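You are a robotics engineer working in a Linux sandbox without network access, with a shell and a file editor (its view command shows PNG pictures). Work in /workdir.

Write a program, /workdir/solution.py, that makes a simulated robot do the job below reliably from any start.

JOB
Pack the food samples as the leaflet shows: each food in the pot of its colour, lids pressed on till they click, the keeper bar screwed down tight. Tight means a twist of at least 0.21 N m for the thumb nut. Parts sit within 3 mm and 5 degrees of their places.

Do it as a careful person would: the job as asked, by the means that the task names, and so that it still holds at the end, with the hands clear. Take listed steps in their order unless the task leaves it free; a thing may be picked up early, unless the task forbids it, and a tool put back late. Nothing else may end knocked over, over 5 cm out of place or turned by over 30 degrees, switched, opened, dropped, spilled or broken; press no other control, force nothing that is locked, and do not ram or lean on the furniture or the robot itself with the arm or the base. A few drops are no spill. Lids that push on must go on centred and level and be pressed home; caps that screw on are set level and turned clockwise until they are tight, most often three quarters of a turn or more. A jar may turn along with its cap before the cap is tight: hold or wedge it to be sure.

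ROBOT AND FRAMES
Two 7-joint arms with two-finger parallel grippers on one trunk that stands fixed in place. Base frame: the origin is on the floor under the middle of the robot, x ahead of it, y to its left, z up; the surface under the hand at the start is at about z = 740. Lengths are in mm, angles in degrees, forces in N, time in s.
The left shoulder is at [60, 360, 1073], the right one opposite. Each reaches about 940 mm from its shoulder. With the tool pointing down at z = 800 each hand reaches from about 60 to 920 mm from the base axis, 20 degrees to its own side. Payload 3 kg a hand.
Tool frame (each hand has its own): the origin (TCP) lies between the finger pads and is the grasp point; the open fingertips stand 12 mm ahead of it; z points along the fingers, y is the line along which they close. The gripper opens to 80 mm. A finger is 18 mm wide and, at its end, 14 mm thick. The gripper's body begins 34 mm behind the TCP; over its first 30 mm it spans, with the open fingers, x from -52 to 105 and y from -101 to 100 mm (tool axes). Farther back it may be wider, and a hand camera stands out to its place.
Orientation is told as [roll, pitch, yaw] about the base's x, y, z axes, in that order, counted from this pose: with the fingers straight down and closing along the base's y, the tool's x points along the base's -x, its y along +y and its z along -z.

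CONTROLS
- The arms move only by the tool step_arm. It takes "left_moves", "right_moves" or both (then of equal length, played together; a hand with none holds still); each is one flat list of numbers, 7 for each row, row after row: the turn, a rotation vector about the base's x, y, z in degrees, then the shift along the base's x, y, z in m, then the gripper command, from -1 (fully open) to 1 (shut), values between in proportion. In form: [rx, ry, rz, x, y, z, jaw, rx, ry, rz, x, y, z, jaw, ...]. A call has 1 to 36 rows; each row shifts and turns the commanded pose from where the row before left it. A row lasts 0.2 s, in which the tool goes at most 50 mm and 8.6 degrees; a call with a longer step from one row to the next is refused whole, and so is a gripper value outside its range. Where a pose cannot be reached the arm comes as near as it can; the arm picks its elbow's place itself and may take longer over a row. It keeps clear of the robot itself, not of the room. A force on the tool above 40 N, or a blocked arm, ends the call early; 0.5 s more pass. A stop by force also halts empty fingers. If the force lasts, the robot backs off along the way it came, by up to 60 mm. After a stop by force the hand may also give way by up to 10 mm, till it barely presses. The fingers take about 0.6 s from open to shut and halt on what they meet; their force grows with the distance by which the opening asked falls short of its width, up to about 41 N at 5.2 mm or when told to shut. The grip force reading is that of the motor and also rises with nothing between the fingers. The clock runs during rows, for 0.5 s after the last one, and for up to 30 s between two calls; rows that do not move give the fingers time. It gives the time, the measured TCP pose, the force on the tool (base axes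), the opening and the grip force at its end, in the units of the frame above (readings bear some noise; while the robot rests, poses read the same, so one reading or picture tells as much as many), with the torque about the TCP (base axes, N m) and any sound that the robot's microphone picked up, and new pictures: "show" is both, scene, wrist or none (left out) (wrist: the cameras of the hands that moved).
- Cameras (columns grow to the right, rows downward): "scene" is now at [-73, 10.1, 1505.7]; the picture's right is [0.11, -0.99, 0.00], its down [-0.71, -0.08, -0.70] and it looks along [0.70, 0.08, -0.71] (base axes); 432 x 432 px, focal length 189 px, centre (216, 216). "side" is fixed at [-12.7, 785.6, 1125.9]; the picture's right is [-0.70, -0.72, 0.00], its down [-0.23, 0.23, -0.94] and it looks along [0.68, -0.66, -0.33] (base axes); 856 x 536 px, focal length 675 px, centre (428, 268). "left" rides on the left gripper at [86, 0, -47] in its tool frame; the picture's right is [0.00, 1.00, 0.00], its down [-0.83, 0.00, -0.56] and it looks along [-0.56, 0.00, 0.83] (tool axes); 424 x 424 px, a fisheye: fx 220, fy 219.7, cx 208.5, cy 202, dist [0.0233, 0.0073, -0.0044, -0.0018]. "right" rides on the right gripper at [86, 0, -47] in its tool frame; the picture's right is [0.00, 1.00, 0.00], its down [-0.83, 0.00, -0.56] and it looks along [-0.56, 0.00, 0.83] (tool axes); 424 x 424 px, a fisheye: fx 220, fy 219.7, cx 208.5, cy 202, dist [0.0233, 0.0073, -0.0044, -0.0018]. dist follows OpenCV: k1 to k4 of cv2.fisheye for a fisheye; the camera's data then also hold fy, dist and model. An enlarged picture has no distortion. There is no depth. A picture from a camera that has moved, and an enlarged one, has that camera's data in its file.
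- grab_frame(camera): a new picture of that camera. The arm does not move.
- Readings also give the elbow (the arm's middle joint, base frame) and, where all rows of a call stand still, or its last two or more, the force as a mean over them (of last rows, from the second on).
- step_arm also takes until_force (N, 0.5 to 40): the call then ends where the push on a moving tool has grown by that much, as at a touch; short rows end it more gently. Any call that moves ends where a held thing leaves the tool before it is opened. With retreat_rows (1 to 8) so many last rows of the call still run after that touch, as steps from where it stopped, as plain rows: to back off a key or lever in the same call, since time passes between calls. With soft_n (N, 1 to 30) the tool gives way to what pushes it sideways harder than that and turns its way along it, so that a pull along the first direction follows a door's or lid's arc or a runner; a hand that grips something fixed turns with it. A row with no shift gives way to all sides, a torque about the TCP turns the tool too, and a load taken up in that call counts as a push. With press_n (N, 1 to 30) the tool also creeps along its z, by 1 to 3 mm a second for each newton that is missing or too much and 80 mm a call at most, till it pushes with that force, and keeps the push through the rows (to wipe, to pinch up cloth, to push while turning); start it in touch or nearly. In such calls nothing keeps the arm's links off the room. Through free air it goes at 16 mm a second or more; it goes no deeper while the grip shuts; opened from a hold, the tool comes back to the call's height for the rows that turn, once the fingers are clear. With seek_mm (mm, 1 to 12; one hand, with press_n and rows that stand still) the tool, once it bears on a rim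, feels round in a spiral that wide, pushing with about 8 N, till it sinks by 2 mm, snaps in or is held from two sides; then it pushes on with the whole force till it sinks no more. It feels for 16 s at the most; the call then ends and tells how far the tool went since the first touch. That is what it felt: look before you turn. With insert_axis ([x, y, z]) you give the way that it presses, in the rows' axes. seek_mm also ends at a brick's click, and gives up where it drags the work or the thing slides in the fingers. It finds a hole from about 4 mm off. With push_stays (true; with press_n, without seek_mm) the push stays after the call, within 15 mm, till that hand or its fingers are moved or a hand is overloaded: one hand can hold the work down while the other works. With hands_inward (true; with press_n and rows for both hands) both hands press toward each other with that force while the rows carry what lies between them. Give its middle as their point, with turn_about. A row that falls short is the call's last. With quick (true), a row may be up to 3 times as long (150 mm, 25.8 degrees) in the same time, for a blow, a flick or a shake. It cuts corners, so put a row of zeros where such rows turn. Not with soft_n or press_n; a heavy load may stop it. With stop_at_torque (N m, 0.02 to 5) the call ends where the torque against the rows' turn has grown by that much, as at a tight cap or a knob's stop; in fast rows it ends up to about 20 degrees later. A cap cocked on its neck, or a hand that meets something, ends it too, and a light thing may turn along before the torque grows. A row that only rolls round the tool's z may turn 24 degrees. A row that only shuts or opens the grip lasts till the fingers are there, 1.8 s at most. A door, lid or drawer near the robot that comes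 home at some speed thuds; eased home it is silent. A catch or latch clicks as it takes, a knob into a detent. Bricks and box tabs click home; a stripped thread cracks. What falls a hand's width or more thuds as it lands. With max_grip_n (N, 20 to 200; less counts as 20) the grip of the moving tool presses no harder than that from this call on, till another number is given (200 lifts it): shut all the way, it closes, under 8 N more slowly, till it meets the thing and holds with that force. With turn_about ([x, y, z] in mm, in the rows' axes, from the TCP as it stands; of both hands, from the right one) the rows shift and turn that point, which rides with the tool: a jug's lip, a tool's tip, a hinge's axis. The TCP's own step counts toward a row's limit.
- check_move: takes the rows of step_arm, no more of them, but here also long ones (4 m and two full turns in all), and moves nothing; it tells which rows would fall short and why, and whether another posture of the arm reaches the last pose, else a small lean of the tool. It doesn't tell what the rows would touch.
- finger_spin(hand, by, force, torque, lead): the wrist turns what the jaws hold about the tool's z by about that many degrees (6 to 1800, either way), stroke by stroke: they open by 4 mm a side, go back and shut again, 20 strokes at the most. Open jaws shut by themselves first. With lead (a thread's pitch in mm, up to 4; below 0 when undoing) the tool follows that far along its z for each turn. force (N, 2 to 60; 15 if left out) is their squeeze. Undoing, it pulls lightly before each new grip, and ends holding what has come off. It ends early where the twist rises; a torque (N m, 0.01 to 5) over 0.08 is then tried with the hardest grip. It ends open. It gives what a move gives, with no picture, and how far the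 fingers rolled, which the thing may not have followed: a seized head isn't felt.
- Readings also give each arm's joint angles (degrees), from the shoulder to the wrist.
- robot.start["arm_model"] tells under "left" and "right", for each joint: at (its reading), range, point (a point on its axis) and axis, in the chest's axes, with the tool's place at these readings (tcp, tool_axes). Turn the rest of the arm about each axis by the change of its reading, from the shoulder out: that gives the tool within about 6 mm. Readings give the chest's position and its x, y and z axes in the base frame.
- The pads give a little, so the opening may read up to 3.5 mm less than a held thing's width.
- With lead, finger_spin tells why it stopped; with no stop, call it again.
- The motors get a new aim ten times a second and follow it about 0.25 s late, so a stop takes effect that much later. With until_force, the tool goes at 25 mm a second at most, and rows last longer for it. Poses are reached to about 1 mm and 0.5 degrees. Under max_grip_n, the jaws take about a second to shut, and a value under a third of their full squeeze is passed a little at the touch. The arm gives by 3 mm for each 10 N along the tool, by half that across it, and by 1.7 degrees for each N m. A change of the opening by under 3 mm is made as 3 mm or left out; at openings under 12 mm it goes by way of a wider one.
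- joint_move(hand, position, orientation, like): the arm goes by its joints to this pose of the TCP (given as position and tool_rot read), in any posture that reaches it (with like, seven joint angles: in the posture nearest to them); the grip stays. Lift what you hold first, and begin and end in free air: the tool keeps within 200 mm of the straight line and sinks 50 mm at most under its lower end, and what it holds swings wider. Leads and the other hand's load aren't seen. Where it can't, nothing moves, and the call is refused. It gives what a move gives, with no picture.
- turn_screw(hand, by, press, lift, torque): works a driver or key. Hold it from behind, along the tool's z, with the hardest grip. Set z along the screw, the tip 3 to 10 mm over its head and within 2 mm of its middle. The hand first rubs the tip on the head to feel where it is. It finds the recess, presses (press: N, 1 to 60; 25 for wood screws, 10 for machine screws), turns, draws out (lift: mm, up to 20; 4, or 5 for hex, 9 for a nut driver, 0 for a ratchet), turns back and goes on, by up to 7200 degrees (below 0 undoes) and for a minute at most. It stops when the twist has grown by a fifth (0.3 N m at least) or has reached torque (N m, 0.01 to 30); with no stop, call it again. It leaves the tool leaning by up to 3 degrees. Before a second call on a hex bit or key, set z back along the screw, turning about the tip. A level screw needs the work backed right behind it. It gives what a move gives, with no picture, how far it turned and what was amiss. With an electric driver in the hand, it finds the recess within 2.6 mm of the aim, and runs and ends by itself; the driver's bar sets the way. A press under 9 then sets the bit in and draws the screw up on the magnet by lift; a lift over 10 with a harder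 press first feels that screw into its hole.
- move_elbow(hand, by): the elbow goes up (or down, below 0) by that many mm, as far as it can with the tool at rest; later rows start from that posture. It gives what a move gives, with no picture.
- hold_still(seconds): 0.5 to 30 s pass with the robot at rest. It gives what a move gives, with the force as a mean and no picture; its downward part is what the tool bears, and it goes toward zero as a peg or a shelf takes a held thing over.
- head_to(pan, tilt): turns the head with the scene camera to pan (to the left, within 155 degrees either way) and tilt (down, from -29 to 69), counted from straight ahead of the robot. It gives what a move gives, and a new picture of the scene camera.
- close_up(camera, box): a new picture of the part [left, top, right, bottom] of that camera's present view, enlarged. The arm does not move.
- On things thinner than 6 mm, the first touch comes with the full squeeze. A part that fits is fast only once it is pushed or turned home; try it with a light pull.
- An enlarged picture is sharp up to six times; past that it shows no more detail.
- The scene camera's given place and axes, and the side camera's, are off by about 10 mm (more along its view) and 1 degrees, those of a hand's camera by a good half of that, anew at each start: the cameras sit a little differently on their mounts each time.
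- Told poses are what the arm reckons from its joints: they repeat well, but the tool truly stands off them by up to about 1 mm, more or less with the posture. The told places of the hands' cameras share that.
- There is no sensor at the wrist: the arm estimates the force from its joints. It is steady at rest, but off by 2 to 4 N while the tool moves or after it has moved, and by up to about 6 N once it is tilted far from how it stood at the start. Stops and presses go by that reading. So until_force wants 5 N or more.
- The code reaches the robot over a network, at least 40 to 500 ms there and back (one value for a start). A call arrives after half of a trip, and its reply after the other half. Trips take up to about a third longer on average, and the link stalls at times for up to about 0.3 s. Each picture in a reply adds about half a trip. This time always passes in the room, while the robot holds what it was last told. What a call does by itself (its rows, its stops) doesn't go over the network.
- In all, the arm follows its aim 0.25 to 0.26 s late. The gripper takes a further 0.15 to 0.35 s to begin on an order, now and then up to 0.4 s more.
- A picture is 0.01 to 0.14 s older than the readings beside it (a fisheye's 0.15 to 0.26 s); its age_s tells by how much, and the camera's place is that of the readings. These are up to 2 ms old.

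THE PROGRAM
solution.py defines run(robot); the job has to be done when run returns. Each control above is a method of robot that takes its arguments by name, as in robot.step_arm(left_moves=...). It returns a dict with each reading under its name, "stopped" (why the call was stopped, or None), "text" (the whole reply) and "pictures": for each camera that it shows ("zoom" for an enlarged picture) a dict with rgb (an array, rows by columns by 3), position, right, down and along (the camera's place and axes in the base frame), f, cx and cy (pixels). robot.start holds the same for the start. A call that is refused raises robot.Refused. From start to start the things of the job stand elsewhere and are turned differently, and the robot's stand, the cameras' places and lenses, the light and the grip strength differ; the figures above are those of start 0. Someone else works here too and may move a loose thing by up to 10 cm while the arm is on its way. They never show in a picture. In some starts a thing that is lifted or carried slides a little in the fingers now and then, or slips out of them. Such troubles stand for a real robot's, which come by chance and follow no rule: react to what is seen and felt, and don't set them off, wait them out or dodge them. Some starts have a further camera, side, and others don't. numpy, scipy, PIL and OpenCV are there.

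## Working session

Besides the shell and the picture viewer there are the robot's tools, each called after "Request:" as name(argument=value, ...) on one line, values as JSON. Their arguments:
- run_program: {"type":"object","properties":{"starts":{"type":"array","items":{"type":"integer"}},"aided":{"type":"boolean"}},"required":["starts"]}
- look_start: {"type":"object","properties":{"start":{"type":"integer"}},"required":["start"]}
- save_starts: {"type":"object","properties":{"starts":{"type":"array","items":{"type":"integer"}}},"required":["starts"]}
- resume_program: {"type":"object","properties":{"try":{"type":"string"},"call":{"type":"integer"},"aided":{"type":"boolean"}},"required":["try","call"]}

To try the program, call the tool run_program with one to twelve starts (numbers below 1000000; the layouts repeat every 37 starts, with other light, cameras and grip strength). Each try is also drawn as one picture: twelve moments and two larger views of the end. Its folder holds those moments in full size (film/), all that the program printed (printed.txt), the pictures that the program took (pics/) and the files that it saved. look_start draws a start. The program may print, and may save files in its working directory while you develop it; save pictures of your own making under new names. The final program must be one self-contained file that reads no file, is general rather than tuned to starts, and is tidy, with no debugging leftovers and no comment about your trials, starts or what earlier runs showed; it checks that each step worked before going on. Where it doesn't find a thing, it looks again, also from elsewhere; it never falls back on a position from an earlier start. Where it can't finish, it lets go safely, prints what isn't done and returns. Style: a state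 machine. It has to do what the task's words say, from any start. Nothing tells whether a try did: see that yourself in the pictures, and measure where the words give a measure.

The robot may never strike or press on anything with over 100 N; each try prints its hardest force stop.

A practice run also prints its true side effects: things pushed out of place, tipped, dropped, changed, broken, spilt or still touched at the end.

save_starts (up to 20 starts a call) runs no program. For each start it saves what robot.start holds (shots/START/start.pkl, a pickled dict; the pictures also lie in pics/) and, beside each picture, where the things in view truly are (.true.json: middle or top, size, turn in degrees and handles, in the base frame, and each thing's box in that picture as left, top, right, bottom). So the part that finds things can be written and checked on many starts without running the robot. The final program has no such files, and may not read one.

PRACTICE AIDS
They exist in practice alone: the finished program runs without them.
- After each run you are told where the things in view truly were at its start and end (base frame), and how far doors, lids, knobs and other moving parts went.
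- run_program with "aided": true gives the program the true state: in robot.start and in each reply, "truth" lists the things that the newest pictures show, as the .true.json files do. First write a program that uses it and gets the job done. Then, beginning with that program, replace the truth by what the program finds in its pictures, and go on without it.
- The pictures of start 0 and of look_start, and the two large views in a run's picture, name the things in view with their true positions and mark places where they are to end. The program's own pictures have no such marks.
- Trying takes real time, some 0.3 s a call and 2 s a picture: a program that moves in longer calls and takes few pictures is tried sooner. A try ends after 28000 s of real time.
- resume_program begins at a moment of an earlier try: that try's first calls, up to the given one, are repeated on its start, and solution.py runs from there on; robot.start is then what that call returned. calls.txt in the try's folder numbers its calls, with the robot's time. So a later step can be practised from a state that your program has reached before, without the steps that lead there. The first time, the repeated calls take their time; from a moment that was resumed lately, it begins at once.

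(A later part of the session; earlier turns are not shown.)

Request:
run_program(starts=[61,72,40,38,47,39,64,45,48,49,50,55])

```text
start 61: the program ran to its end; ended at 1497 s after 737 calls; force stops 0; side effects: keep food5 broken; picture: runs/034_start61/film.png
truly, at the start (base frame, mm): sample carrier middle [755.0, 85.0, 782.0], turned -94.0 degrees; white sample pot middle [760.0, 313.0, 762.0], turned 55.0 degrees; rice ball middle [621.0, -327.0, 756.0], turned -74.0 degrees; brown sample pot middle [844.0, 327.0, 762.0], turned 26.0 degrees; chicken bite middle [688.0, -252.0, 755.0], turned -60.0 degrees; orange sample pot middle [918.0, 520.0, 762.0], turned 139.0 degrees; carrot round middle [616.0, -183.0, 755.0], turned -88.0 degrees; yellow sample pot middle [580.0, 449.0, 762.0], turned 134.0 degrees; small corn round middle [619.0, -254.0, 754.0], turned -81.0 degrees; green sample pot middle [800.0, 548.0, 762.0], turned 148.0 degrees; chayote cube middle [686.0, -180.0, 755.0], turned -67.0 degrees; red sample pot middle [719.0, 459.0, 762.0], turned 110.0 degrees; watermelon cube middle [691.0, -324.0, 755.0], turned -53.0 degrees; keeper bar middle [905.0, -200.0, 757.0], turned -89.0 degrees; pot lid middle [582.0, 545.0, 747.0], turned -60.0 degrees; pot lid middle [557.0, 291.0, 747.0], turned 87.0 degrees
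truly, at the end (base frame, mm): sample carrier middle [754.0, 87.0, 782.0], turned -94.0 degrees; white sample pot middle [807.0, 164.0, 769.0], turned 80.0 degrees; rice ball middle [804.0, 169.0, 763.0], turned -124.0 degrees; brown sample pot middle [801.0, 82.0, 769.0], turned 17.0 degrees; chicken bite middle [802.0, 85.0, 762.0], turned -55.0 degrees; orange sample pot middle [795.0, 0.0, 770.0], turned -172.0 degrees; carrot round middle [793.0, -4.0, 762.0], turned -84.0 degrees; yellow sample pot middle [714.0, 173.0, 770.0], turned 114.0 degrees; small corn round middle [712.0, 171.0, 762.0], turned -60.0 degrees; green sample pot middle [708.0, 90.0, 770.0], turned 133.0 degrees; chayote cube middle [706.0, 91.0, 762.0], turned -94.0 degrees; red sample pot middle [701.0, 8.0, 770.0], turned 92.0 degrees; watermelon cube middle [701.0, 8.0, 763.0], turned -5.0 degrees; keeper bar middle [754.0, 86.0, 801.0], turned 85.0 degrees; pot lid middle [714.0, 173.0, 790.0], turned -65.0 degrees; pot lid middle [708.0, 90.0, 790.0], turned 78.0 degrees
grasp: the red pot is not where it was
carry: the chicken has slipped out
carry: the watermelon has slipped out
grasp: the jaws do not hold the watermelon
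approach: no arm can bring the keeper bar to its place
press_again: a lid cannot be reached
press_again: a lid cannot be reached
press_again: a lid cannot be reached
press_again: a lid cannot be reached
press_again: a lid cannot be reached
press_again: a lid cannot be reached
press_again: a lid cannot be reached
press_again: a lid cannot be reached
press_again: a lid cannot be reached
not done: lid pressed home, lid pressed home, lid pressed home, lid pressed home, lid pressed home, lid pressed home

start 72: the program ran to its end; ended at 1514 s after 792 calls; force stops 0; side effects: keep food0 broken; keep food4 broken; picture: runs/034_start72/film.png
truly, at the start (base frame, mm): sample carrier middle [731.0, 81.0, 782.0], turned -86.0 degrees; white sample pot middle [685.0, 373.0, 762.0], turned 15.0 degrees; rice ball middle [615.0, -276.0, 756.0], turned -81.0 degrees; brown sample pot middle [755.0, 274.0, 762.0], turned -83.0 degrees; chicken bite middle [690.0, -210.0, 755.0], turned -67.0 degrees; orange sample pot middle [800.0, 472.0, 762.0], turned 175.0 degrees; carrot round middle [627.0, -132.0, 755.0], turned -95.0 degrees; yellow sample pot middle [672.0, 276.0, 762.0], turned 97.0 degrees; small corn round middle [621.0, -204.0, 754.0], turned -88.0 degrees; green sample pot middle [892.0, 441.0, 762.0], turned 76.0 degrees; chayote cube middle [697.0, -138.0, 755.0], turned -74.0 degrees; red sample pot middle [796.0, 384.0, 762.0], turned -151.0 degrees; watermelon cube middle [684.0, -282.0, 755.0], turned -60.0 degrees; keeper bar middle [850.0, -238.0, 757.0], turned -90.0 degrees; pot lid middle [556.0, 473.0, 747.0], turned -1.0 degrees; pot lid middle [599.0, 587.0, 747.0], turned 147.0 degrees
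truly, at the end (base frame, mm): sample carrier middle [731.0, 81.0, 782.0], turned -85.0 degrees; white sample pot middle [770.0, 166.0, 770.0], turned 50.0 degrees; rice ball middle [769.0, 168.0, 764.0], turned 110.0 degrees; brown sample pot middle [777.0, 84.0, 770.0], turned -82.0 degrees; chicken bite middle [771.0, 83.0, 763.0], turned -84.0 degrees; orange sample pot middle [784.0, 3.0, 770.0], turned 166.0 degrees; carrot round middle [785.0, 3.0, 762.0], turned -84.0 degrees; yellow sample pot middle [677.0, 159.0, 770.0], turned 104.0 degrees; small corn round middle [677.0, 158.0, 762.0], turned -62.0 degrees; green sample pot middle [684.0, 78.0, 769.0], turned -79.0 degrees; chayote cube middle [682.0, 77.0, 762.0], turned -85.0 degrees; red sample pot middle [691.0, -4.0, 769.0], turned -144.0 degrees; watermelon cube middle [689.0, -6.0, 762.0], turned -85.0 degrees; keeper bar middle [730.0, 81.0, 801.0], turned -86.0 degrees; pot lid middle [691.0, -4.0, 789.0], turned -6.0 degrees; pot lid middle [678.0, 159.0, 790.0], turned 138.0 degrees
grasp: the red pot is not where it was
carry: the rice has slipped out
carry: the rice has slipped out
grasp: the jaws do not hold the rice
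carry: the chayote has slipped out

start 40: the program ran to its end; ended at 1257 s after 661 calls; force stops 0; side effects: keep food5 broken; picture: runs/034_start40/film.png
truly, at the start (base frame, mm): sample carrier middle [703.0, 127.0, 782.0], turned -85.0 degrees; white sample pot middle [895.0, 534.0, 762.0], turned -75.0 degrees; rice ball middle [571.0, -280.0, 756.0], turned -77.0 degrees; brown sample pot middle [607.0, 519.0, 762.0], turned 85.0 degrees; chicken bite middle [642.0, -209.0, 755.0], turned -63.0 degrees; orange sample pot middle [757.0, 573.0, 762.0], turned 118.0 degrees; carrot round middle [573.0, -136.0, 755.0], turned -91.0 degrees; yellow sample pot middle [732.0, 352.0, 762.0], turned -87.0 degrees; small corn round middle [572.0, -208.0, 754.0], turned -84.0 degrees; green sample pot middle [940.0, 428.0, 762.0], turned 139.0 degrees; chayote cube middle [643.0, -137.0, 755.0], turned -70.0 degrees; red sample pot middle [743.0, 436.0, 762.0], turned 39.0 degrees; watermelon cube middle [641.0, -281.0, 755.0], turned -56.0 degrees; keeper bar middle [827.0, -145.0, 757.0], turned -81.0 degrees; pot lid middle [524.0, 599.0, 747.0], turned -149.0 degrees; pot lid middle [503.0, 433.0, 747.0], turned -161.0 degrees
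truly, at the end (base frame, mm): sample carrier middle [702.0, 128.0, 782.0], turned -85.0 degrees; white sample pot middle [741.0, 213.0, 769.0], turned -47.0 degrees; rice ball middle [746.0, 217.0, 763.0], turned -65.0 degrees; brown sample pot middle [749.0, 131.0, 769.0], turned 88.0 degrees; chicken bite middle [748.0, 131.0, 762.0], turned -21.0 degrees; orange sample pot middle [756.0, 52.0, 769.0], turned 109.0 degrees; carrot round middle [756.0, 51.0, 762.0], turned -70.0 degrees; yellow sample pot middle [648.0, 206.0, 769.0], turned -81.0 degrees; small corn round middle [648.0, 206.0, 761.0], turned -84.0 degrees; green sample pot middle [655.0, 123.0, 769.0], turned 166.0 degrees; chayote cube middle [654.0, 121.0, 762.0], turned -82.0 degrees; red sample pot middle [662.0, 43.0, 769.0], turned 38.0 degrees; watermelon cube middle [660.0, 44.0, 762.0], turned -88.0 degrees; keeper bar middle [702.0, 129.0, 801.0], turned -84.0 degrees; pot lid middle [648.0, 206.0, 789.0], turned -159.0 degrees; pot lid middle [655.0, 123.0, 789.0], turned 169.0 degrees
carry: the watermelon has slipped out

start 38: the program ran to its end; ended at 1476 s after 768 calls; force stops 0; side effects: keep food5 broken; picture: runs/034_start38/film.png
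truly, at the start (base frame, mm): sample carrier middle [771.0, 69.0, 782.0], turned -92.0 degrees; white sample pot middle [792.0, 422.0, 762.0], turned 133.0 degrees; rice ball middle [592.0, -320.0, 756.0], turned -72.0 degrees; brown sample pot middle [574.0, 200.0, 762.0], turned -14.0 degrees; chicken bite middle [657.0, -243.0, 755.0], turned -58.0 degrees; orange sample pot middle [904.0, 464.0, 762.0], turned -111.0 degrees; carrot round middle [582.0, -176.0, 755.0], turned -86.0 degrees; yellow sample pot middle [915.0, 281.0, 762.0], turned 106.0 degrees; small corn round middle [587.0, -248.0, 754.0], turned -79.0 degrees; green sample pot middle [676.0, 496.0, 762.0], turned 120.0 degrees; chayote cube middle [652.0, -171.0, 755.0], turned -65.0 degrees; red sample pot middle [619.0, 12.0, 762.0], turned -145.0 degrees; watermelon cube middle [662.0, -315.0, 755.0], turned -51.0 degrees; keeper bar middle [816.0, -201.0, 757.0], turned -105.0 degrees; pot lid middle [635.0, 289.0, 747.0], turned -109.0 degrees; pot lid middle [732.0, 265.0, 747.0], turned -163.0 degrees
truly, at the end (base frame, mm): sample carrier middle [770.0, 71.0, 782.0], turned -92.0 degrees; white sample pot middle [820.0, 151.0, 769.0], turned 160.0 degrees; rice ball middle [814.0, 152.0, 763.0], turned -75.0 degrees; brown sample pot middle [817.0, 69.0, 769.0], turned -7.0 degrees; chicken bite middle [817.0, 69.0, 762.0], turned -88.0 degrees; orange sample pot middle [814.0, -12.0, 769.0], turned -99.0 degrees; carrot round middle [812.0, -12.0, 762.0], turned -84.0 degrees; yellow sample pot middle [726.0, 156.0, 769.0], turned 147.0 degrees; small corn round middle [726.0, 155.0, 761.0], turned -78.0 degrees; green sample pot middle [723.0, 74.0, 769.0], turned 99.0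 degrees; chayote cube middle [718.0, 74.0, 762.0], turned -94.0 degrees; red sample pot middle [722.0, -9.0, 770.0], turned -150.0 degrees; watermelon cube middle [720.0, -8.0, 763.0], turned -99.0 degrees; keeper bar middle [771.0, 71.0, 801.0], turned -92.0 degrees; pot lid middle [819.0, 151.0, 789.0], turned -82.0 degrees; pot lid middle [813.0, -12.0, 790.0], turned -165.0 degrees
carry: the watermelon has slipped out
press_again: a lid is not on its pot
press_again: a lid is not on its pot
press_again: a lid cannot be reached
press_again: a lid cannot be reached
press_again: a lid cannot be reached
press_again: a lid cannot be reached
press_again: a lid cannot be reached
press_again: a lid cannot be reached
press_again: a lid cannot be reached
not done: lid pressed home, lid pressed home, lid pressed home

start 47: the program ran to its end; ended at 1419 s after 667 calls; force stops 0; side effects: none; picture: runs/034_start47/film.png
truly, at the start (base frame, mm): sample carrier middle [617.0, 171.0, 782.0], turned 86.0 degrees; white sample pot middle [789.0, 451.0, 762.0], turned 165.0 degrees; rice ball middle [525.0, -187.0, 756.0], turned -65.0 degrees; brown sample pot middle [583.0, 375.0, 762.0], turned -45.0 degrees; chicken bite middle [580.0, -102.0, 755.0], turned -51.0 degrees; orange sample pot middle [667.0, 658.0, 762.0], turned 176.0 degrees; carrot round middle [497.0, -45.0, 755.0], turned -79.0 degrees; yellow sample pot middle [708.0, 388.0, 762.0], turned -62.0 degrees; small corn round middle [511.0, -116.0, 754.0], turned -72.0 degrees; green sample pot middle [666.0, 555.0, 762.0], turned -24.0 degrees; chayote cube middle [566.0, -32.0, 755.0], turned -58.0 degrees; red sample pot middle [457.0, 160.0, 762.0], turned 90.0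 degrees; watermelon cube middle [593.0, -173.0, 755.0], turned -44.0 degrees; keeper bar middle [756.0, -113.0, 757.0], turned -89.0 degrees; pot lid middle [551.0, 641.0, 747.0], turned 91.0 degrees; pot lid middle [440.0, 237.0, 747.0], turned 11.0 degrees
truly, at the end (base frame, mm): sample carrier middle [618.0, 171.0, 782.0], turned 86.0 degrees; white sample pot middle [565.0, 92.0, 769.0], turned -169.0 degrees; rice ball middle [562.0, 93.0, 763.0], turned -60.0 degrees; brown sample pot middle [571.0, 174.0, 769.0], turned -48.0 degrees; chicken bite middle [570.0, 174.0, 762.0], turned -101.0 degrees; orange sample pot middle [576.0, 257.0, 769.0], turned -180.0 degrees; carrot round middle [576.0, 250.0, 762.0], turned -70.0 degrees; yellow sample pot middle [659.0, 86.0, 769.0], turned -65.0 degrees; small corn round middle [658.0, 84.0, 761.0], turned -66.0 degrees; green sample pot middle [664.0, 168.0, 769.0], turned -47.0 degrees; chayote cube middle [662.0, 168.0, 762.0], turned -93.0 degrees; red sample pot middle [670.0, 248.0, 769.0], turned 84.0 degrees; watermelon cube middle [668.0, 249.0, 762.0], turned -5.0 degrees; keeper bar middle [617.0, 170.0, 801.0], turned -94.0 degrees; pot lid middle [664.0, 168.0, 789.0], turned 92.0 degrees; pot lid middle [577.0, 257.0, 789.0], turned 3.0 degrees
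seat: the brown pot does not come to rest in its place
carry: the left hand has lost what it held
seat: the keeper bar does not find its way in

start 39: the program ran to its end; ended at 1503 s after 869 calls; force stops 1, the hardest at 61 N; side effects: keep food5 broken; picture: runs/034_start39/film.png
truly, at the start (base frame, mm): sample carrier middle [624.0, 102.0, 782.0], turned -91.0 degrees; white sample pot middle [731.0, 303.0, 762.0], turned 9.0 degrees; rice ball middle [512.0, -239.0, 756.0], turned -80.0 degrees; brown sample pot middle [650.0, 273.0, 762.0], turned -86.0 degrees; chicken bite middle [587.0, -172.0, 755.0], turned -66.0 degrees; orange sample pot middle [915.0, 421.0, 762.0], turned 87.0 degrees; carrot round middle [523.0, -95.0, 755.0], turned -94.0 degrees; yellow sample pot middle [703.0, 460.0, 762.0], turned -14.0 degrees; small corn round middle [518.0, -167.0, 754.0], turned -87.0 degrees; green sample pot middle [670.0, 604.0, 762.0], turned -176.0 degrees; chayote cube middle [593.0, -100.0, 755.0], turned -73.0 degrees; red sample pot middle [730.0, 380.0, 762.0], turned -96.0 degrees; watermelon cube middle [582.0, -244.0, 755.0], turned -59.0 degrees; keeper bar middle [719.0, -154.0, 757.0], turned -84.0 degrees; pot lid middle [480.0, 496.0, 747.0], turned -111.0 degrees; pot lid middle [466.0, 328.0, 747.0], turned -88.0 degrees
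truly, at the end (base frame, mm): sample carrier middle [619.0, 104.0, 782.0], turned -91.0 degrees; white sample pot middle [667.0, 185.0, 769.0], turned -28.0 degrees; rice ball middle [661.0, 187.0, 763.0], turned -93.0 degrees; brown sample pot middle [665.0, 103.0, 769.0], turned -62.0 degrees; chicken bite middle [662.0, 101.0, 762.0], turned -84.0 degrees; orange sample pot middle [664.0, 21.0, 770.0], turned 124.0 degrees; carrot round middle [662.0, 22.0, 762.0], turned -97.0 degrees; yellow sample pot middle [573.0, 186.0, 770.0], turned -15.0 degrees; small corn round middle [573.0, 184.0, 762.0], turned -73.0 degrees; green sample pot middle [572.0, 104.0, 770.0], turned 26.0 degrees; chayote cube middle [566.0, 104.0, 762.0], turned -2.0 degrees; red sample pot middle [570.0, 22.0, 770.0], turned 40.0 degrees; watermelon cube middle [569.0, 22.0, 763.0], turned -92.0 degrees; keeper bar middle [619.0, 104.0, 801.0], turned -92.0 degrees; pot lid middle [572.0, 104.0, 790.0], turned -117.0 degrees; pot lid middle [667.0, 185.0, 790.0], turned -60.0 degrees
grasp: the left hand has lost what it held
carry: the watermelon has slipped out
carry: the left hand has lost what it held
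tighten: the jaws do not hold the thumb nut

start 64: the program ran to its end; ended at 316 s after 145 calls; force stops 0; side effects: none; picture: runs/034_start64/film.png
truly, at the start (base frame, mm): sample carrier middle [680.0, 180.0, 782.0], turned -86.0 degrees; white sample pot middle [470.0, 395.0, 762.0], turned -153.0 degrees; rice ball middle [541.0, -200.0, 756.0], turned -75.0 degrees; brown sample pot middle [656.0, 481.0, 762.0], turned 130.0 degrees; chicken bite middle [609.0, -127.0, 755.0], turned -61.0 degrees; orange sample pot middle [543.0, 472.0, 762.0], turned 97.0 degrees; carrot round middle [537.0, -56.0, 755.0], turned -89.0 degrees; yellow sample pot middle [534.0, 573.0, 762.0], turned -69.0 degrees; small corn round middle [539.0, -128.0, 754.0], turned -82.0 degrees; green sample pot middle [764.0, 377.0, 762.0], turned 161.0 degrees; chayote cube middle [607.0, -54.0, 755.0], turned -68.0 degrees; red sample pot middle [821.0, 594.0, 762.0], turned -139.0 degrees; watermelon cube middle [610.0, -198.0, 755.0], turned -54.0 degrees; keeper bar middle [739.0, -140.0, 757.0], turned -81.0 degrees; pot lid middle [434.0, 517.0, 747.0], turned 1.0 degrees; pot lid middle [486.0, 249.0, 747.0], turned 11.0 degrees
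truly, at the end (base frame, mm): sample carrier middle [680.0, 180.0, 782.0], turned -86.0 degrees; white sample pot middle [470.0, 395.0, 762.0], turned -153.0 degrees; rice ball middle [541.0, -200.0, 756.0], turned -75.0 degrees; brown sample pot middle [656.0, 481.0, 762.0], turned 130.0 degrees; chicken bite middle [609.0, -127.0, 755.0], turned -61.0 degrees; orange sample pot middle [573.0, 447.0, 765.0], turned -84.0 degrees; carrot round middle [537.0, -56.0, 755.0], turned -89.0 degrees; yellow sample pot middle [534.0, 573.0, 762.0], turned -69.0 degrees; small corn round middle [539.0, -128.0, 754.0], turned -82.0 degrees; green sample pot middle [764.0, 377.0, 762.0], turned 161.0 degrees; chayote cube middle [607.0, -54.0, 755.0], turned -68.0 degrees; red sample pot middle [821.0, 594.0, 762.0], turned -139.0 degrees; watermelon cube middle [610.0, -198.0, 755.0], turned -54.0 degrees; keeper bar middle [739.0, -140.0, 757.0], turned -81.0 degrees; pot lid middle [434.0, 517.0, 747.0], turned 1.0 degrees; pot lid middle [486.0, 249.0, 747.0], turned 11.0 degrees
grasp: the left hand has lost what it held
approach: the orange pot is not where it was
approach: the orange pot is not where it was
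search: the left arm stopped: out of reach
search: the left arm stopped: out of reach
search: the left arm stopped: out of reach
search: the left arm stopped: out of reach
search: the left arm stopped: out of reach
search: the left arm stopped: out of reach
not done: orange pot, brown pot, white pot, red pot, green pot, yellow pot, orange food, brown food, white food, red food, green food, yellow food, orange lid, brown lid, white lid, red lid, green lid, yellow lid, bar, nut

start 45: the program ran to its end; ended at 1098 s after 570 calls; force stops 0; side effects: keep food5 broken; picture: runs/034_start45/film.png
truly, at the start (base frame, mm): sample carrier middle [663.0, -7.0, 782.0], turned -92.0 degrees; white sample pot middle [798.0, 379.0, 762.0], turned -176.0 degrees; rice ball middle [582.0, -359.0, 756.0], turned -72.0 degrees; brown sample pot middle [532.0, 185.0, 762.0], turned -6.0 degrees; chicken bite middle [647.0, -282.0, 755.0], turned -58.0 degrees; orange sample pot middle [711.0, 197.0, 762.0], turned 159.0 degrees; carrot round middle [573.0, -215.0, 755.0], turned -86.0 degrees; yellow sample pot middle [512.0, 26.0, 762.0], turned -64.0 degrees; small corn round middle [578.0, -287.0, 754.0], turned -79.0 degrees; green sample pot middle [840.0, 294.0, 762.0], turned -5.0 degrees; chayote cube middle [643.0, -210.0, 755.0], turned -65.0 degrees; red sample pot middle [724.0, 285.0, 762.0], turned -137.0 degrees; watermelon cube middle [652.0, -354.0, 755.0], turned -51.0 degrees; keeper bar middle [837.0, -264.0, 757.0], turned -84.0 degrees; pot lid middle [534.0, 309.0, 747.0], turned -35.0 degrees; pot lid middle [557.0, 459.0, 747.0], turned 73.0 degrees
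truly, at the end (base frame, mm): sample carrier middle [663.0, -7.0, 782.0], turned -92.0 degrees; white sample pot middle [710.0, 73.0, 769.0], turned -147.0 degrees; rice ball middle [705.0, 71.0, 763.0], turned -66.0 degrees; brown sample pot middle [708.0, -8.0, 769.0], turned 8.0 degrees; chicken bite middle [707.0, -9.0, 762.0], turned -89.0 degrees; orange sample pot middle [707.0, -91.0, 769.0], turned 157.0 degrees; carrot round middle [707.0, -92.0, 762.0], turned -84.0 degrees; yellow sample pot middle [618.0, 76.0, 769.0], turned -30.0 degrees; small corn round middle [619.0, 74.0, 761.0], turned -76.0 degrees; green sample pot middle [617.0, -6.0, 769.0], turned -167.0 degrees; chayote cube middle [615.0, -7.0, 762.0], turned -1.0 degrees; red sample pot middle [615.0, -88.0, 769.0], turned -138.0 degrees; watermelon cube middle [613.0, -89.0, 762.0], turned -91.0 degrees; keeper bar middle [837.0, -264.0, 757.0], turned -84.0 degrees; pot lid middle [710.0, 73.0, 790.0], turned -5.0 degrees; pot lid middle [617.0, -6.0, 790.0], turned 37.0 degrees
carry: the watermelon has slipped out
approach: no arm can bring the lid to its place
approach: no arm can bring the lid to its place
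approach: no arm can bring the lid to its place
approach: no arm can bring the lid to its place
approach: no arm can bring the lid to its place
approach: no arm can bring the lid to its place
approach: no arm can bring the lid to its place
approach: no arm can bring the lid to its place
approach: no arm can bring the lid to its place
approach: no arm can bring the lid to its place
not done: yellow lid, bar, nut

start 48: the program ran to its end; ended at 1300 s after 705 calls; force stops 1, the hardest at 40 N; side effects: none; picture: runs/034_start48/film.png
truly, at the start (base frame, mm): sample carrier middle [607.0, 144.0, 782.0], turned -86.0 degrees; white sample pot middle [647.0, 515.0, 762.0], turned 39.0 degrees; rice ball middle [465.0, -251.0, 756.0], turned -74.0 degrees; brown sample pot middle [690.0, 364.0, 762.0], turned 35.0 degrees; chicken bite middle [533.0, -176.0, 755.0], turned -60.0 degrees; orange sample pot middle [512.0, 450.0, 762.0], turned -132.0 degrees; carrot round middle [460.0, -107.0, 755.0], turned -88.0 degrees; yellow sample pot middle [556.0, 336.0, 762.0], turned 149.0 degrees; small corn round middle [463.0, -179.0, 754.0], turned -81.0 degrees; green sample pot middle [792.0, 497.0, 762.0], turned -100.0 degrees; chayote cube middle [530.0, -104.0, 755.0], turned -67.0 degrees; red sample pot middle [594.0, 433.0, 762.0], turned -98.0 degrees; watermelon cube middle [535.0, -248.0, 755.0], turned -53.0 degrees; keeper bar middle [772.0, -156.0, 757.0], turned -106.0 degrees; pot lid middle [488.0, 667.0, 747.0], turned 82.0 degrees; pot lid middle [446.0, 235.0, 747.0], turned -149.0 degrees
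truly, at the end (base frame, mm): sample carrier middle [607.0, 144.0, 782.0], turned -86.0 degrees; white sample pot middle [647.0, 231.0, 769.0], turned 59.0 degrees; rice ball middle [642.0, 231.0, 763.0], turned -81.0 degrees; brown sample pot middle [654.0, 149.0, 769.0], turned 35.0 degrees; chicken bite middle [651.0, 149.0, 762.0], turned -76.0 degrees; orange sample pot middle [660.0, 68.0, 769.0], turned -142.0 degrees; carrot round middle [663.0, 71.0, 762.0], turned -75.0 degrees; yellow sample pot middle [554.0, 224.0, 769.0], turned 152.0 degrees; small corn round middle [551.0, 229.0, 762.0], turned -79.0 degrees; green sample pot middle [561.0, 142.0, 770.0], turned 164.0 degrees; chayote cube middle [559.0, 142.0, 762.0], turned 3.0 degrees; red sample pot middle [567.0, 60.0, 769.0], turned -111.0 degrees; watermelon cube middle [561.0, 59.0, 762.0], turned -88.0 degrees; keeper bar middle [608.0, 145.0, 801.0], turned -86.0 degrees; pot lid middle [554.0, 224.0, 790.0], turned 70.0 degrees; pot lid middle [653.0, 149.0, 790.0], turned -149.0 degrees
grasp: the red pot is not where it was
press_again: a lid is not on its pot
press_again: a lid cannot be reached
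press_again: a lid cannot be reached
press_again: a lid cannot be reached
press_again: a lid cannot be reached
press_again: a lid cannot be reached
press_again: a lid cannot be reached
press_again: a lid cannot be reached
press_again: a lid cannot be reached
not done: lid pressed home, lid pressed home, lid pressed home, lid pressed home

start 49: the program ran to its end; ended at 1392 s after 680 calls; force stops 0; side effects: none; picture: runs/034_start49/film.png
truly, at the start (base frame, mm): sample carrier middle [682.0, 58.0, 782.0], turned -89.0 degrees; white sample pot middle [815.0, 307.0, 762.0], turned 96.0 degrees; rice ball middle [518.0, -289.0, 756.0], turned -80.0 degrees; brown sample pot middle [729.0, 260.0, 762.0], turned 162.0 degrees; chicken bite middle [593.0, -222.0, 755.0], turned -66.0 degrees; orange sample pot middle [937.0, 364.0, 762.0], turned -88.0 degrees; carrot round middle [528.0, -146.0, 755.0], turned -94.0 degrees; yellow sample pot middle [830.0, 165.0, 762.0], turned 70.0 degrees; small corn round middle [523.0, -217.0, 754.0], turned -87.0 degrees; green sample pot middle [623.0, 431.0, 762.0], turned -53.0 degrees; chayote cube middle [598.0, -151.0, 755.0], turned -73.0 degrees; red sample pot middle [728.0, 361.0, 762.0], turned 92.0 degrees; watermelon cube middle [588.0, -294.0, 755.0], turned -59.0 degrees; keeper bar middle [748.0, -221.0, 757.0], turned -74.0 degrees; pot lid middle [519.0, 317.0, 747.0], turned 34.0 degrees; pot lid middle [772.0, 479.0, 747.0], turned -140.0 degrees
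truly, at the end (base frame, mm): sample carrier middle [682.0, 56.0, 782.0], turned -87.0 degrees; white sample pot middle [725.0, 139.0, 770.0], turned 129.0 degrees; rice ball middle [718.0, 138.0, 764.0], turned -91.0 degrees; brown sample pot middle [729.0, 57.0, 770.0], turned 161.0 degrees; chicken bite middle [730.0, 54.0, 763.0], turned -90.0 degrees; orange sample pot middle [734.0, -25.0, 770.0], turned -70.0 degrees; carrot round middle [734.0, -25.0, 762.0], turned -86.0 degrees; yellow sample pot middle [632.0, 136.0, 770.0], turned 67.0 degrees; small corn round middle [632.0, 136.0, 762.0], turned -71.0 degrees; green sample pot middle [635.0, 53.0, 769.0], turned 149.0 degrees; chayote cube middle [632.0, 51.0, 762.0], turned -88.0 degrees; red sample pot middle [640.0, -29.0, 769.0], turned 95.0 degrees; watermelon cube middle [640.0, -26.0, 762.0], turned -87.0 degrees; keeper bar middle [682.0, 55.0, 801.0], turned -87.0 degrees; pot lid middle [725.0, 139.0, 790.0], turned 67.0 degrees; pot lid middle [635.0, 53.0, 790.0], turned -172.0 degrees

start 50: the program ran to its end; ended at 1662 s after 773 calls; force stops 0; side effects: keep food5 broken; picture: runs/034_start50/film.png
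truly, at the start (base frame, mm): sample carrier middle [566.0, 67.0, 782.0], turned -90.0 degrees; white sample pot middle [658.0, 527.0, 762.0], turned -127.0 degrees; rice ball middle [368.0, -297.0, 756.0], turned -75.0 degrees; brown sample pot middle [566.0, 540.0, 762.0], turned -88.0 degrees; chicken bite middle [436.0, -223.0, 755.0], turned -61.0 degrees; orange sample pot middle [727.0, 410.0, 762.0], turned -126.0 degrees; carrot round middle [365.0, -153.0, 755.0], turned -89.0 degrees; yellow sample pot middle [633.0, 298.0, 762.0], turned -176.0 degrees; small corn round middle [366.0, -225.0, 754.0], turned -82.0 degrees; green sample pot middle [455.0, 552.0, 762.0], turned 103.0 degrees; chayote cube middle [434.0, -151.0, 755.0], turned -68.0 degrees; red sample pot middle [639.0, 409.0, 762.0], turned 172.0 degrees; watermelon cube middle [438.0, -295.0, 755.0], turned -54.0 degrees; keeper bar middle [622.0, -234.0, 757.0], turned -87.0 degrees; pot lid middle [396.0, 118.0, 747.0], turned -41.0 degrees; pot lid middle [383.0, 362.0, 747.0], turned -98.0 degrees
truly, at the end (base frame, mm): sample carrier middle [569.0, 67.0, 782.0], turned -91.0 degrees; white sample pot middle [617.0, 149.0, 769.0], turned -112.0 degrees; rice ball middle [611.0, 150.0, 763.0], turned -95.0 degrees; brown sample pot middle [616.0, 66.0, 770.0], turned -95.0 degrees; chicken bite middle [615.0, 67.0, 763.0], turned -90.0 degrees; orange sample pot middle [614.0, -17.0, 770.0], turned -124.0 degrees; carrot round middle [613.0, -17.0, 762.0], turned -87.0 degrees; yellow sample pot middle [524.0, 151.0, 770.0], turned -176.0 degrees; small corn round middle [524.0, 152.0, 762.0], turned -82.0 degrees; green sample pot middle [522.0, 69.0, 769.0], turned -55.0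 degrees; chayote cube middle [518.0, 68.0, 762.0], turned 4.0 degrees; red sample pot middle [522.0, -13.0, 769.0], turned 171.0 degrees; watermelon cube middle [519.0, -14.0, 762.0], turned -91.0 degrees; keeper bar middle [569.0, 68.0, 801.0], turned -92.0 degrees; pot lid middle [614.0, -17.0, 790.0], turned -39.0 degrees; pot lid middle [522.0, 69.0, 790.0], turned -96.0 degrees
approach: no arm can bring the rice to its place
carry: the rice has slipped out
approach: no arm can bring the rice to its place
carry: the watermelon has slipped out

start 55: the program ran to its end; ended at 1388 s after 654 calls; force stops 0; side effects: none; picture: runs/034_start55/film.png
truly, at the start (base frame, mm): sample carrier middle [554.0, 183.0, 782.0], turned -82.0 degrees; white sample pot middle [652.0, 392.0, 762.0], turned -116.0 degrees; rice ball middle [428.0, -182.0, 756.0], turned -80.0 degrees; brown sample pot middle [368.0, 456.0, 762.0], turned -179.0 degrees; chicken bite middle [504.0, -115.0, 755.0], turned -66.0 degrees; orange sample pot middle [576.0, 673.0, 762.0], turned -15.0 degrees; carrot round middle [439.0, -38.0, 755.0], turned -94.0 degrees; yellow sample pot middle [577.0, 446.0, 762.0], turned 180.0 degrees; small corn round middle [434.0, -110.0, 754.0], turned -87.0 degrees; green sample pot middle [510.0, 373.0, 762.0], turned -113.0 degrees; chayote cube middle [509.0, -43.0, 755.0], turned -73.0 degrees; red sample pot middle [626.0, 548.0, 762.0], turned -143.0 degrees; watermelon cube middle [498.0, -187.0, 755.0], turned -59.0 degrees; keeper bar middle [638.0, -121.0, 757.0], turned -77.0 degrees; pot lid middle [396.0, 674.0, 747.0], turned -25.0 degrees; pot lid middle [358.0, 262.0, 747.0], turned -175.0 degrees
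truly, at the end (base frame, mm): sample carrier middle [552.0, 182.0, 782.0], turned -82.0 degrees; white sample pot middle [587.0, 269.0, 770.0], turned -110.0 degrees; rice ball middle [590.0, 270.0, 764.0], turned 163.0 degrees; brown sample pot middle [599.0, 187.0, 770.0], turned -166.0 degrees; chicken bite middle [596.0, 188.0, 763.0], turned -81.0 degrees; orange sample pot middle [610.0, 106.0, 770.0], turned -26.0 degrees; carrot round middle [611.0, 106.0, 762.0], turned -90.0 degrees; yellow sample pot middle [495.0, 256.0, 770.0], turned -172.0 degrees; small corn round middle [493.0, 256.0, 762.0], turned -70.0 degrees; green sample pot middle [506.0, 175.0, 770.0], turned 94.0 degrees; chayote cube middle [502.0, 176.0, 762.0], turned -83.0 degrees; red sample pot middle [517.0, 94.0, 769.0], turned -151.0 degrees; watermelon cube middle [518.0, 96.0, 762.0], turned -81.0 degrees; keeper bar middle [552.0, 181.0, 801.0], turned -83.0 degrees; pot lid middle [495.0, 256.0, 790.0], turned -33.0 degrees; pot lid middle [598.0, 187.0, 790.0], turned -177.0 degrees
approach: no arm can bring the rice to its place
approach: the left arm finds no free way
approach: the left arm finds no free way
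approach: the left arm finds no free way
approach: the right arm finds no free way
```

```bash
cd /workdir && for s in 61 72 40 38 47 39 45 48 49 50 55; do echo "== $s"; awk '/plan (watermelon|chayote|rice|chicken|carrot|corn)/{n=$3} /pinch/{p=p" "$3"/"$4"/"$5} /gripped/&&p{print n, p; p=""} /slipped|not hold/{print "     " $0}' runs/034_start$s/log.txt; done
```

```text
== 61
carrot  25.34/26.50/6.20
chicken  28.26/25.40/27.90
        [228] !! carry: the chicken has slipped out
chicken  23.57/24.60/3.30
chicken  23.57/24.20/2.70 22.57/23.40/7.80
rice  28.72/28.90/2.30 27.72/28.10/5.60
rice  28.72/28.90/2.20 27.72/28.50/3.60
watermelon  22.10/21.40/34.80
        [333] !! carry: the watermelon has slipped out
watermelon  22.10/22.60/0.10 21.10/21.10/0.00 20.10/21.10/0.00 19.10/16.00/28.80
        [356] !! grasp: the jaws do not hold the watermelon
watermelon  22.10/23.00/4.90
chayote  22.20/23.00/4.30
corn  29.13/30.40/5.00
== 72
carrot  25.34/25.90/13.30
chicken  28.26/29.10/3.80
rice  30.67/30.40/0.00 29.67/29.60/1.00 28.67/29.10/2.00 27.67/26.50/28.20
        [252] !! carry: the rice has slipped out
rice  28.72/27.70/29.20
        [294] !! carry: the rice has slipped out
rice  28.72/28.40/0.00 27.72/27.50/0.30 26.72/26.90/1.50 25.72/23.30/25.00
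        [323] !! grasp: the jaws do not hold the rice
rice  23.44/24.80/5.40
rice  23.44/24.90/5.00
watermelon  22.10/23.10/3.60
chayote  22.20/22.70/13.00
        [395] !! carry: the chayote has slipped out
chayote  22.20/22.00/0.00 21.20/21.40/1.00 20.20/18.80/29.50
corn  29.13/29.90/4.30
== 40
carrot  25.34/25.30/26.10
chicken  23.57/24.40/2.20 22.57/23.90/4.30
rice  29.50/29.00/4.70
watermelon  22.10/18.40/16.40
        [282] !! carry: the watermelon has slipped out
watermelon  22.10/22.10/0.00 21.10/20.90/0.10 20.10/20.00/1.10 19.10/20.00/2.80 18.10/19.30/3.30
chayote  22.20/23.50/2.60 21.20/23.00/4.40
corn  29.13/29.70/2.90
== 38
carrot  25.34/26.40/3.10
chicken  28.26/26.70/27.60
chicken  28.26/28.70/11.60
rice  28.72/29.60/0.00 27.72/28.70/3.00
rice  28.72/28.10/5.10
watermelon  22.10/22.00/24.20
        [317] !! carry: the watermelon has slipped out
watermelon  22.10/21.50/0.10 21.10/21.50/0.00 20.10/19.40/5.90
chayote  22.20/22.90/12.90
corn  29.13/30.20/4.00
== 47
carrot  25.34/27.90/0.00 24.34/26.00/7.00
chicken  28.26/29.00/5.10
rice  28.72/29.10/3.10
watermelon  22.10/23.00/4.80
chayote  22.20/23.10/6.20
corn  29.13/30.10/2.90
== 39
carrot  25.34/26.40/13.80
chicken  28.26/29.50/7.80
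rice  28.72/28.10/5.40
watermelon  22.10/17.90/20.10
        [335] !! carry: the watermelon has slipped out
watermelon  22.10/22.40/0.10 21.10/22.40/0.00 20.10/21.40/0.10 19.10/19.90/3.60
chayote  22.20/22.80/2.20 21.20/22.10/4.80
corn  29.13/30.00/4.00
        [801] !! tighten: the jaws do not hold the thumb nut
== 45
carrot  25.34/26.20/2.50 24.34/26.20/5.40
chicken  28.26/29.30/3.20
rice  28.72/29.00/2.30 27.72/26.70/25.00
watermelon  22.10/19.00/19.40
        [252] !! carry: the watermelon has slipped out
watermelon  22.10/21.60/0.00 21.10/21.60/0.10 20.10/20.00/1.00 19.10/19.80/2.40 18.10/19.20/3.30
chayote  22.20/22.10/6.20
corn  29.13/30.60/4.50
== 48
carrot  25.34/26.00/1.80 24.34/26.00/5.70
chicken  28.26/29.80/4.90
rice  28.72/28.20/6.20
watermelon  22.10/23.00/3.60
chayote  22.20/23.00/2.10 21.20/22.20/3.80
corn  29.13/29.80/2.60 28.13/29.50/5.10
== 49
carrot  25.34/26.40/3.90
chicken  28.26/29.00/5.70
rice  28.72/29.00/2.40 27.72/28.30/1.70 26.72/28.10/7.50
watermelon  22.10/23.30/2.70 21.10/22.30/7.50
chayote  22.20/22.80/10.00
corn  29.13/29.80/10.80
== 50
carrot  25.34/26.80/6.80
chicken  28.26/29.50/4.40
rice  30.28/30.00/0.20 29.28/29.00/0.50 28.28/28.50/1.70 27.28/27.50/9.20
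        [260] !! carry: the rice has slipped out
rice  28.72/28.00/4.70
watermelon  22.10/18.50/17.10
        [354] !! carry: the watermelon has slipped out
watermelon  22.10/22.50/0.00 21.10/21.50/0.00 20.10/20.50/0.00 19.10/19.00/5.50
chayote  22.20/22.00/6.90
corn  29.13/30.50/5.00
== 55
carrot  25.34/26.60/7.40
chicken  28.26/29.00/5.40
rice  23.44/26.90/15.00
watermelon  22.10/22.80/9.90
chayote  22.20/23.10/5.80
corn  29.13/30.10/6.80
```

```bash
cd /workdir && ls runs/034_start40 && cat runs/034_start40/printed.txt | head; grep -n -A60 "CHOOSE ('food', 'red')" runs/034_start40/log.txt | head -70; cat tr.py
```

```text
calls.txt
film
film.png
log.txt
pics
printed.txt
solution.py
trace.pkl
carry: the watermelon has slipped out
224:[269] CHOOSE ('food', 'red') t=471
225-[269] APPROACH  t=471
226-   [269] plan watermelon 0 right 1.21 <[ 641. -282.  766.] y35 l0> <[666.  40. 806.] y6 l0> None
227-   [272] score 1.00
228-   [272] sight watermelon [ 641.79 -280.46  744.  ] [ 0.   -0.01  0.  ] 33.85 True
229-[272] GRASP  t=480
230-   [274] support 0.98 56
231-   [274] sight watermelon [ 642.16 -280.12  744.  ] [0.38 0.33 0.  ] 34.50 True
232-   [277] << step_arm stopped in row 1 (right hand): the held thing left the tool; the commanded pose is now the measured one
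233-   [277] pinch 22.10 18.40 16.40
234-   [277] gripped 18.40 23.30 16.40 [-0.06  0.22  0.4 ]
235-   [278] held [-0.58  1.66 22.4 ] [-0.62  1.9   0.  ] 1.95 0.84 32
236-[280] CARRY  t=494
237-   [282] !! carry: the watermelon has slipped out
238-[282] RECOVER  t=497
239:[286] CHOOSE ('food', 'red') t=502
240-[286] SEARCH  t=502
241-   [292] lost watermelon 0:[ 643. -281.  744.] y33 0.98 0:[ 639. -265.  744.] y-8 0.61 0:[620.  49. 764.] y5 0.38 0:[634.   7. 764.] y5 0.35
242-[292] APPROACH  t=512
243-   [292] plan watermelon 0 right 1.29 <[ 643. -281.  766.] y33 l0> <[666.  40. 806.] y6 l0> None
244-   [294] score 0.71
245-   [294] sight watermelon [ 642.4  -281.47  744.  ] [ 0.   -0.01  0.  ] 34.51 True
246-[294] GRASP  t=520
247-   [296] support 0.66 56
248-   [296] sight watermelon [ 642.76 -281.13  744.  ] [0.36 0.34 0.  ] 33.64 True
249-   [299] pinch 22.10 22.10 0.00
250-   [301] pinch 21.10 20.90 0.10
251-   [303] pinch 20.10 20.00 1.10
252-   [305] pinch 19.10 20.00 2.80
253-   [307] pinch 18.10 19.30 3.30
254-   [307] gripped 19.30 23.30 3.30 [ 0.44  0.13 -0.7 ]
255-   [308] held [-0.46  1.97 21.3 ] [-0.21  2.06  0.  ] 1.76 0.83 29
256-[310] CARRY  t=542
257-   [312] carrier 4 [0.57 2.56 0.  ] -0.35 0.75 266
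258-[312] SEAT  t=545
259-   [316] released [0.8 0.2 1.2] 28.30 
260-[318] CHECK  t=553
261-   [319] carrier 4 [ 0.   -0.69  0.  ] -0.04 0.88 328
262-   [319] filled red pot 0.48 34
263-[319] CHOOSE ('food', 'green') t=554
264-[319] APPROACH  t=554
265-   [319] plan chayote 0 right 0.64 <[ 642. -137.  766.] y20 l0> <[658. 124. 806.] y5 l0> None
266-   [321] score 1.00
267-   [321] sight chayote [ 644.23 -136.43  744.  ] [1.94 0.94 0.  ] 20.91 True
268-[321] GRASP  t=559
269-   [323] support 0.96 56
270-   [323] sight chayote [ 644.6  -136.07  744.  ] [0.37 0.36 0.  ] 19.26 True
271-   [326] pinch 22.20 23.50 2.60
272-   [328] pinch 21.20 23.00 4.40
273-   [328] gripped 23.00 23.40 4.40 [ 0.3   0.67 -0.2 ]
274-   [329] held [-0.17  0.77 21.8 ] [0.14 1.43 0.  ] 8.08 0.91 32
275-[331] CARRY  t=574
276-   [333] carrier 4 [-0.13 -0.1   0.  ] 0.10 0.91 258
277-[333] SEAT  t=577
278-   [336] released [ 0.5 -0.2  0.7] 32.20 
279-[338] CHECK  t=584
280-   [339] carrier 4 [-0.   -0.02  0.  ] -0.01 0.89 330
281-   [339] filled green pot 0.66 34
282-[339] CHOOSE ('food', 'yellow') t=585
283-[339] APPROACH  t=585
284-   [339] plan corn 0 left 0.48 <[ 571. -209.  766.] y-15 l0> <[650. 206. 806.] y-15 l0> None
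285-   [342] score 1.00
286-   [342] sight corn [ 571.14 -209.09  744.  ] [-0.26 -0.09  0.  ] -0.00 True
287-[342] GRASP  t=599
288-   [344] support 1.00 56
289-   [344] sight corn [ 572.2  -208.49  744.  ] [1.06 0.6  0.  ] -0.00 True
290-   [347] pinch 29.13 29.70 2.90
291-   [347] gripped 29.70 30.33 2.90 [ 0.8  -0.11  0.  ]
292-   [348] held [ 0.49  0.36 21.9 ] [0.34 0.31 0.  ] 0.00 0.55 38
293-[350] CARRY  t=612
from off import *
import main
class Rb: pass
def load(run):
    d=sorted(glob.glob(f'/workdir/runs/{run}*'),key=len)[0]; calls,snaps,base=pickle.load(open(d+'/trace.pkl','rb')); return d,calls,snaps,base
class Trace:
    def __init__(s,run): s.d,s.calls,s.snaps,s.base=load(run); f=sorted((x for x in glob.glob(s.d+'/pics/*.png')),key=lambda x:int(os.path.basename(x).split('_')[0])); L=s.looks(); s.files=dict(zip(L,f[len(f)-len(L):]))
    def reply(s,n):
        r=dict(s.calls[n-1-s.base][2]); r['pictures']={c:{**p,'rgb':cv2.imread(s.files[n])[...,::-1]} for c,p in r.get('pictures',{}).items()}; return r
    def job(s,n,state=None):
        c=[x for x in s.snaps if x[0]<=n and (state is None or x[1]==state)][-1]; r=Rb(); r.start=s.reply(c[0]) if c[0]>s.base else None; r.Refused=KeyError; return restore(c[2],r)
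    def view(s,n,job=None):
        job=job or s.job(n); r=s.reply(n); side=list(r['pictures'])[0]
        return mkview(r['pictures'][side],r,side,[a for a in job.arms if a.side==side][0].lens)
    def looks(s): return [i+1+s.base for i,c in enumerate(s.calls) if c[2].get('pictures')]

def full(v,k=1.0): return cv2.resize(np.clip(v.rgb,0,255).astype(np.uint8)[...,::-1],None,fx=k,fy=k,interpolation=cv2.INTER_CUBIC)
```

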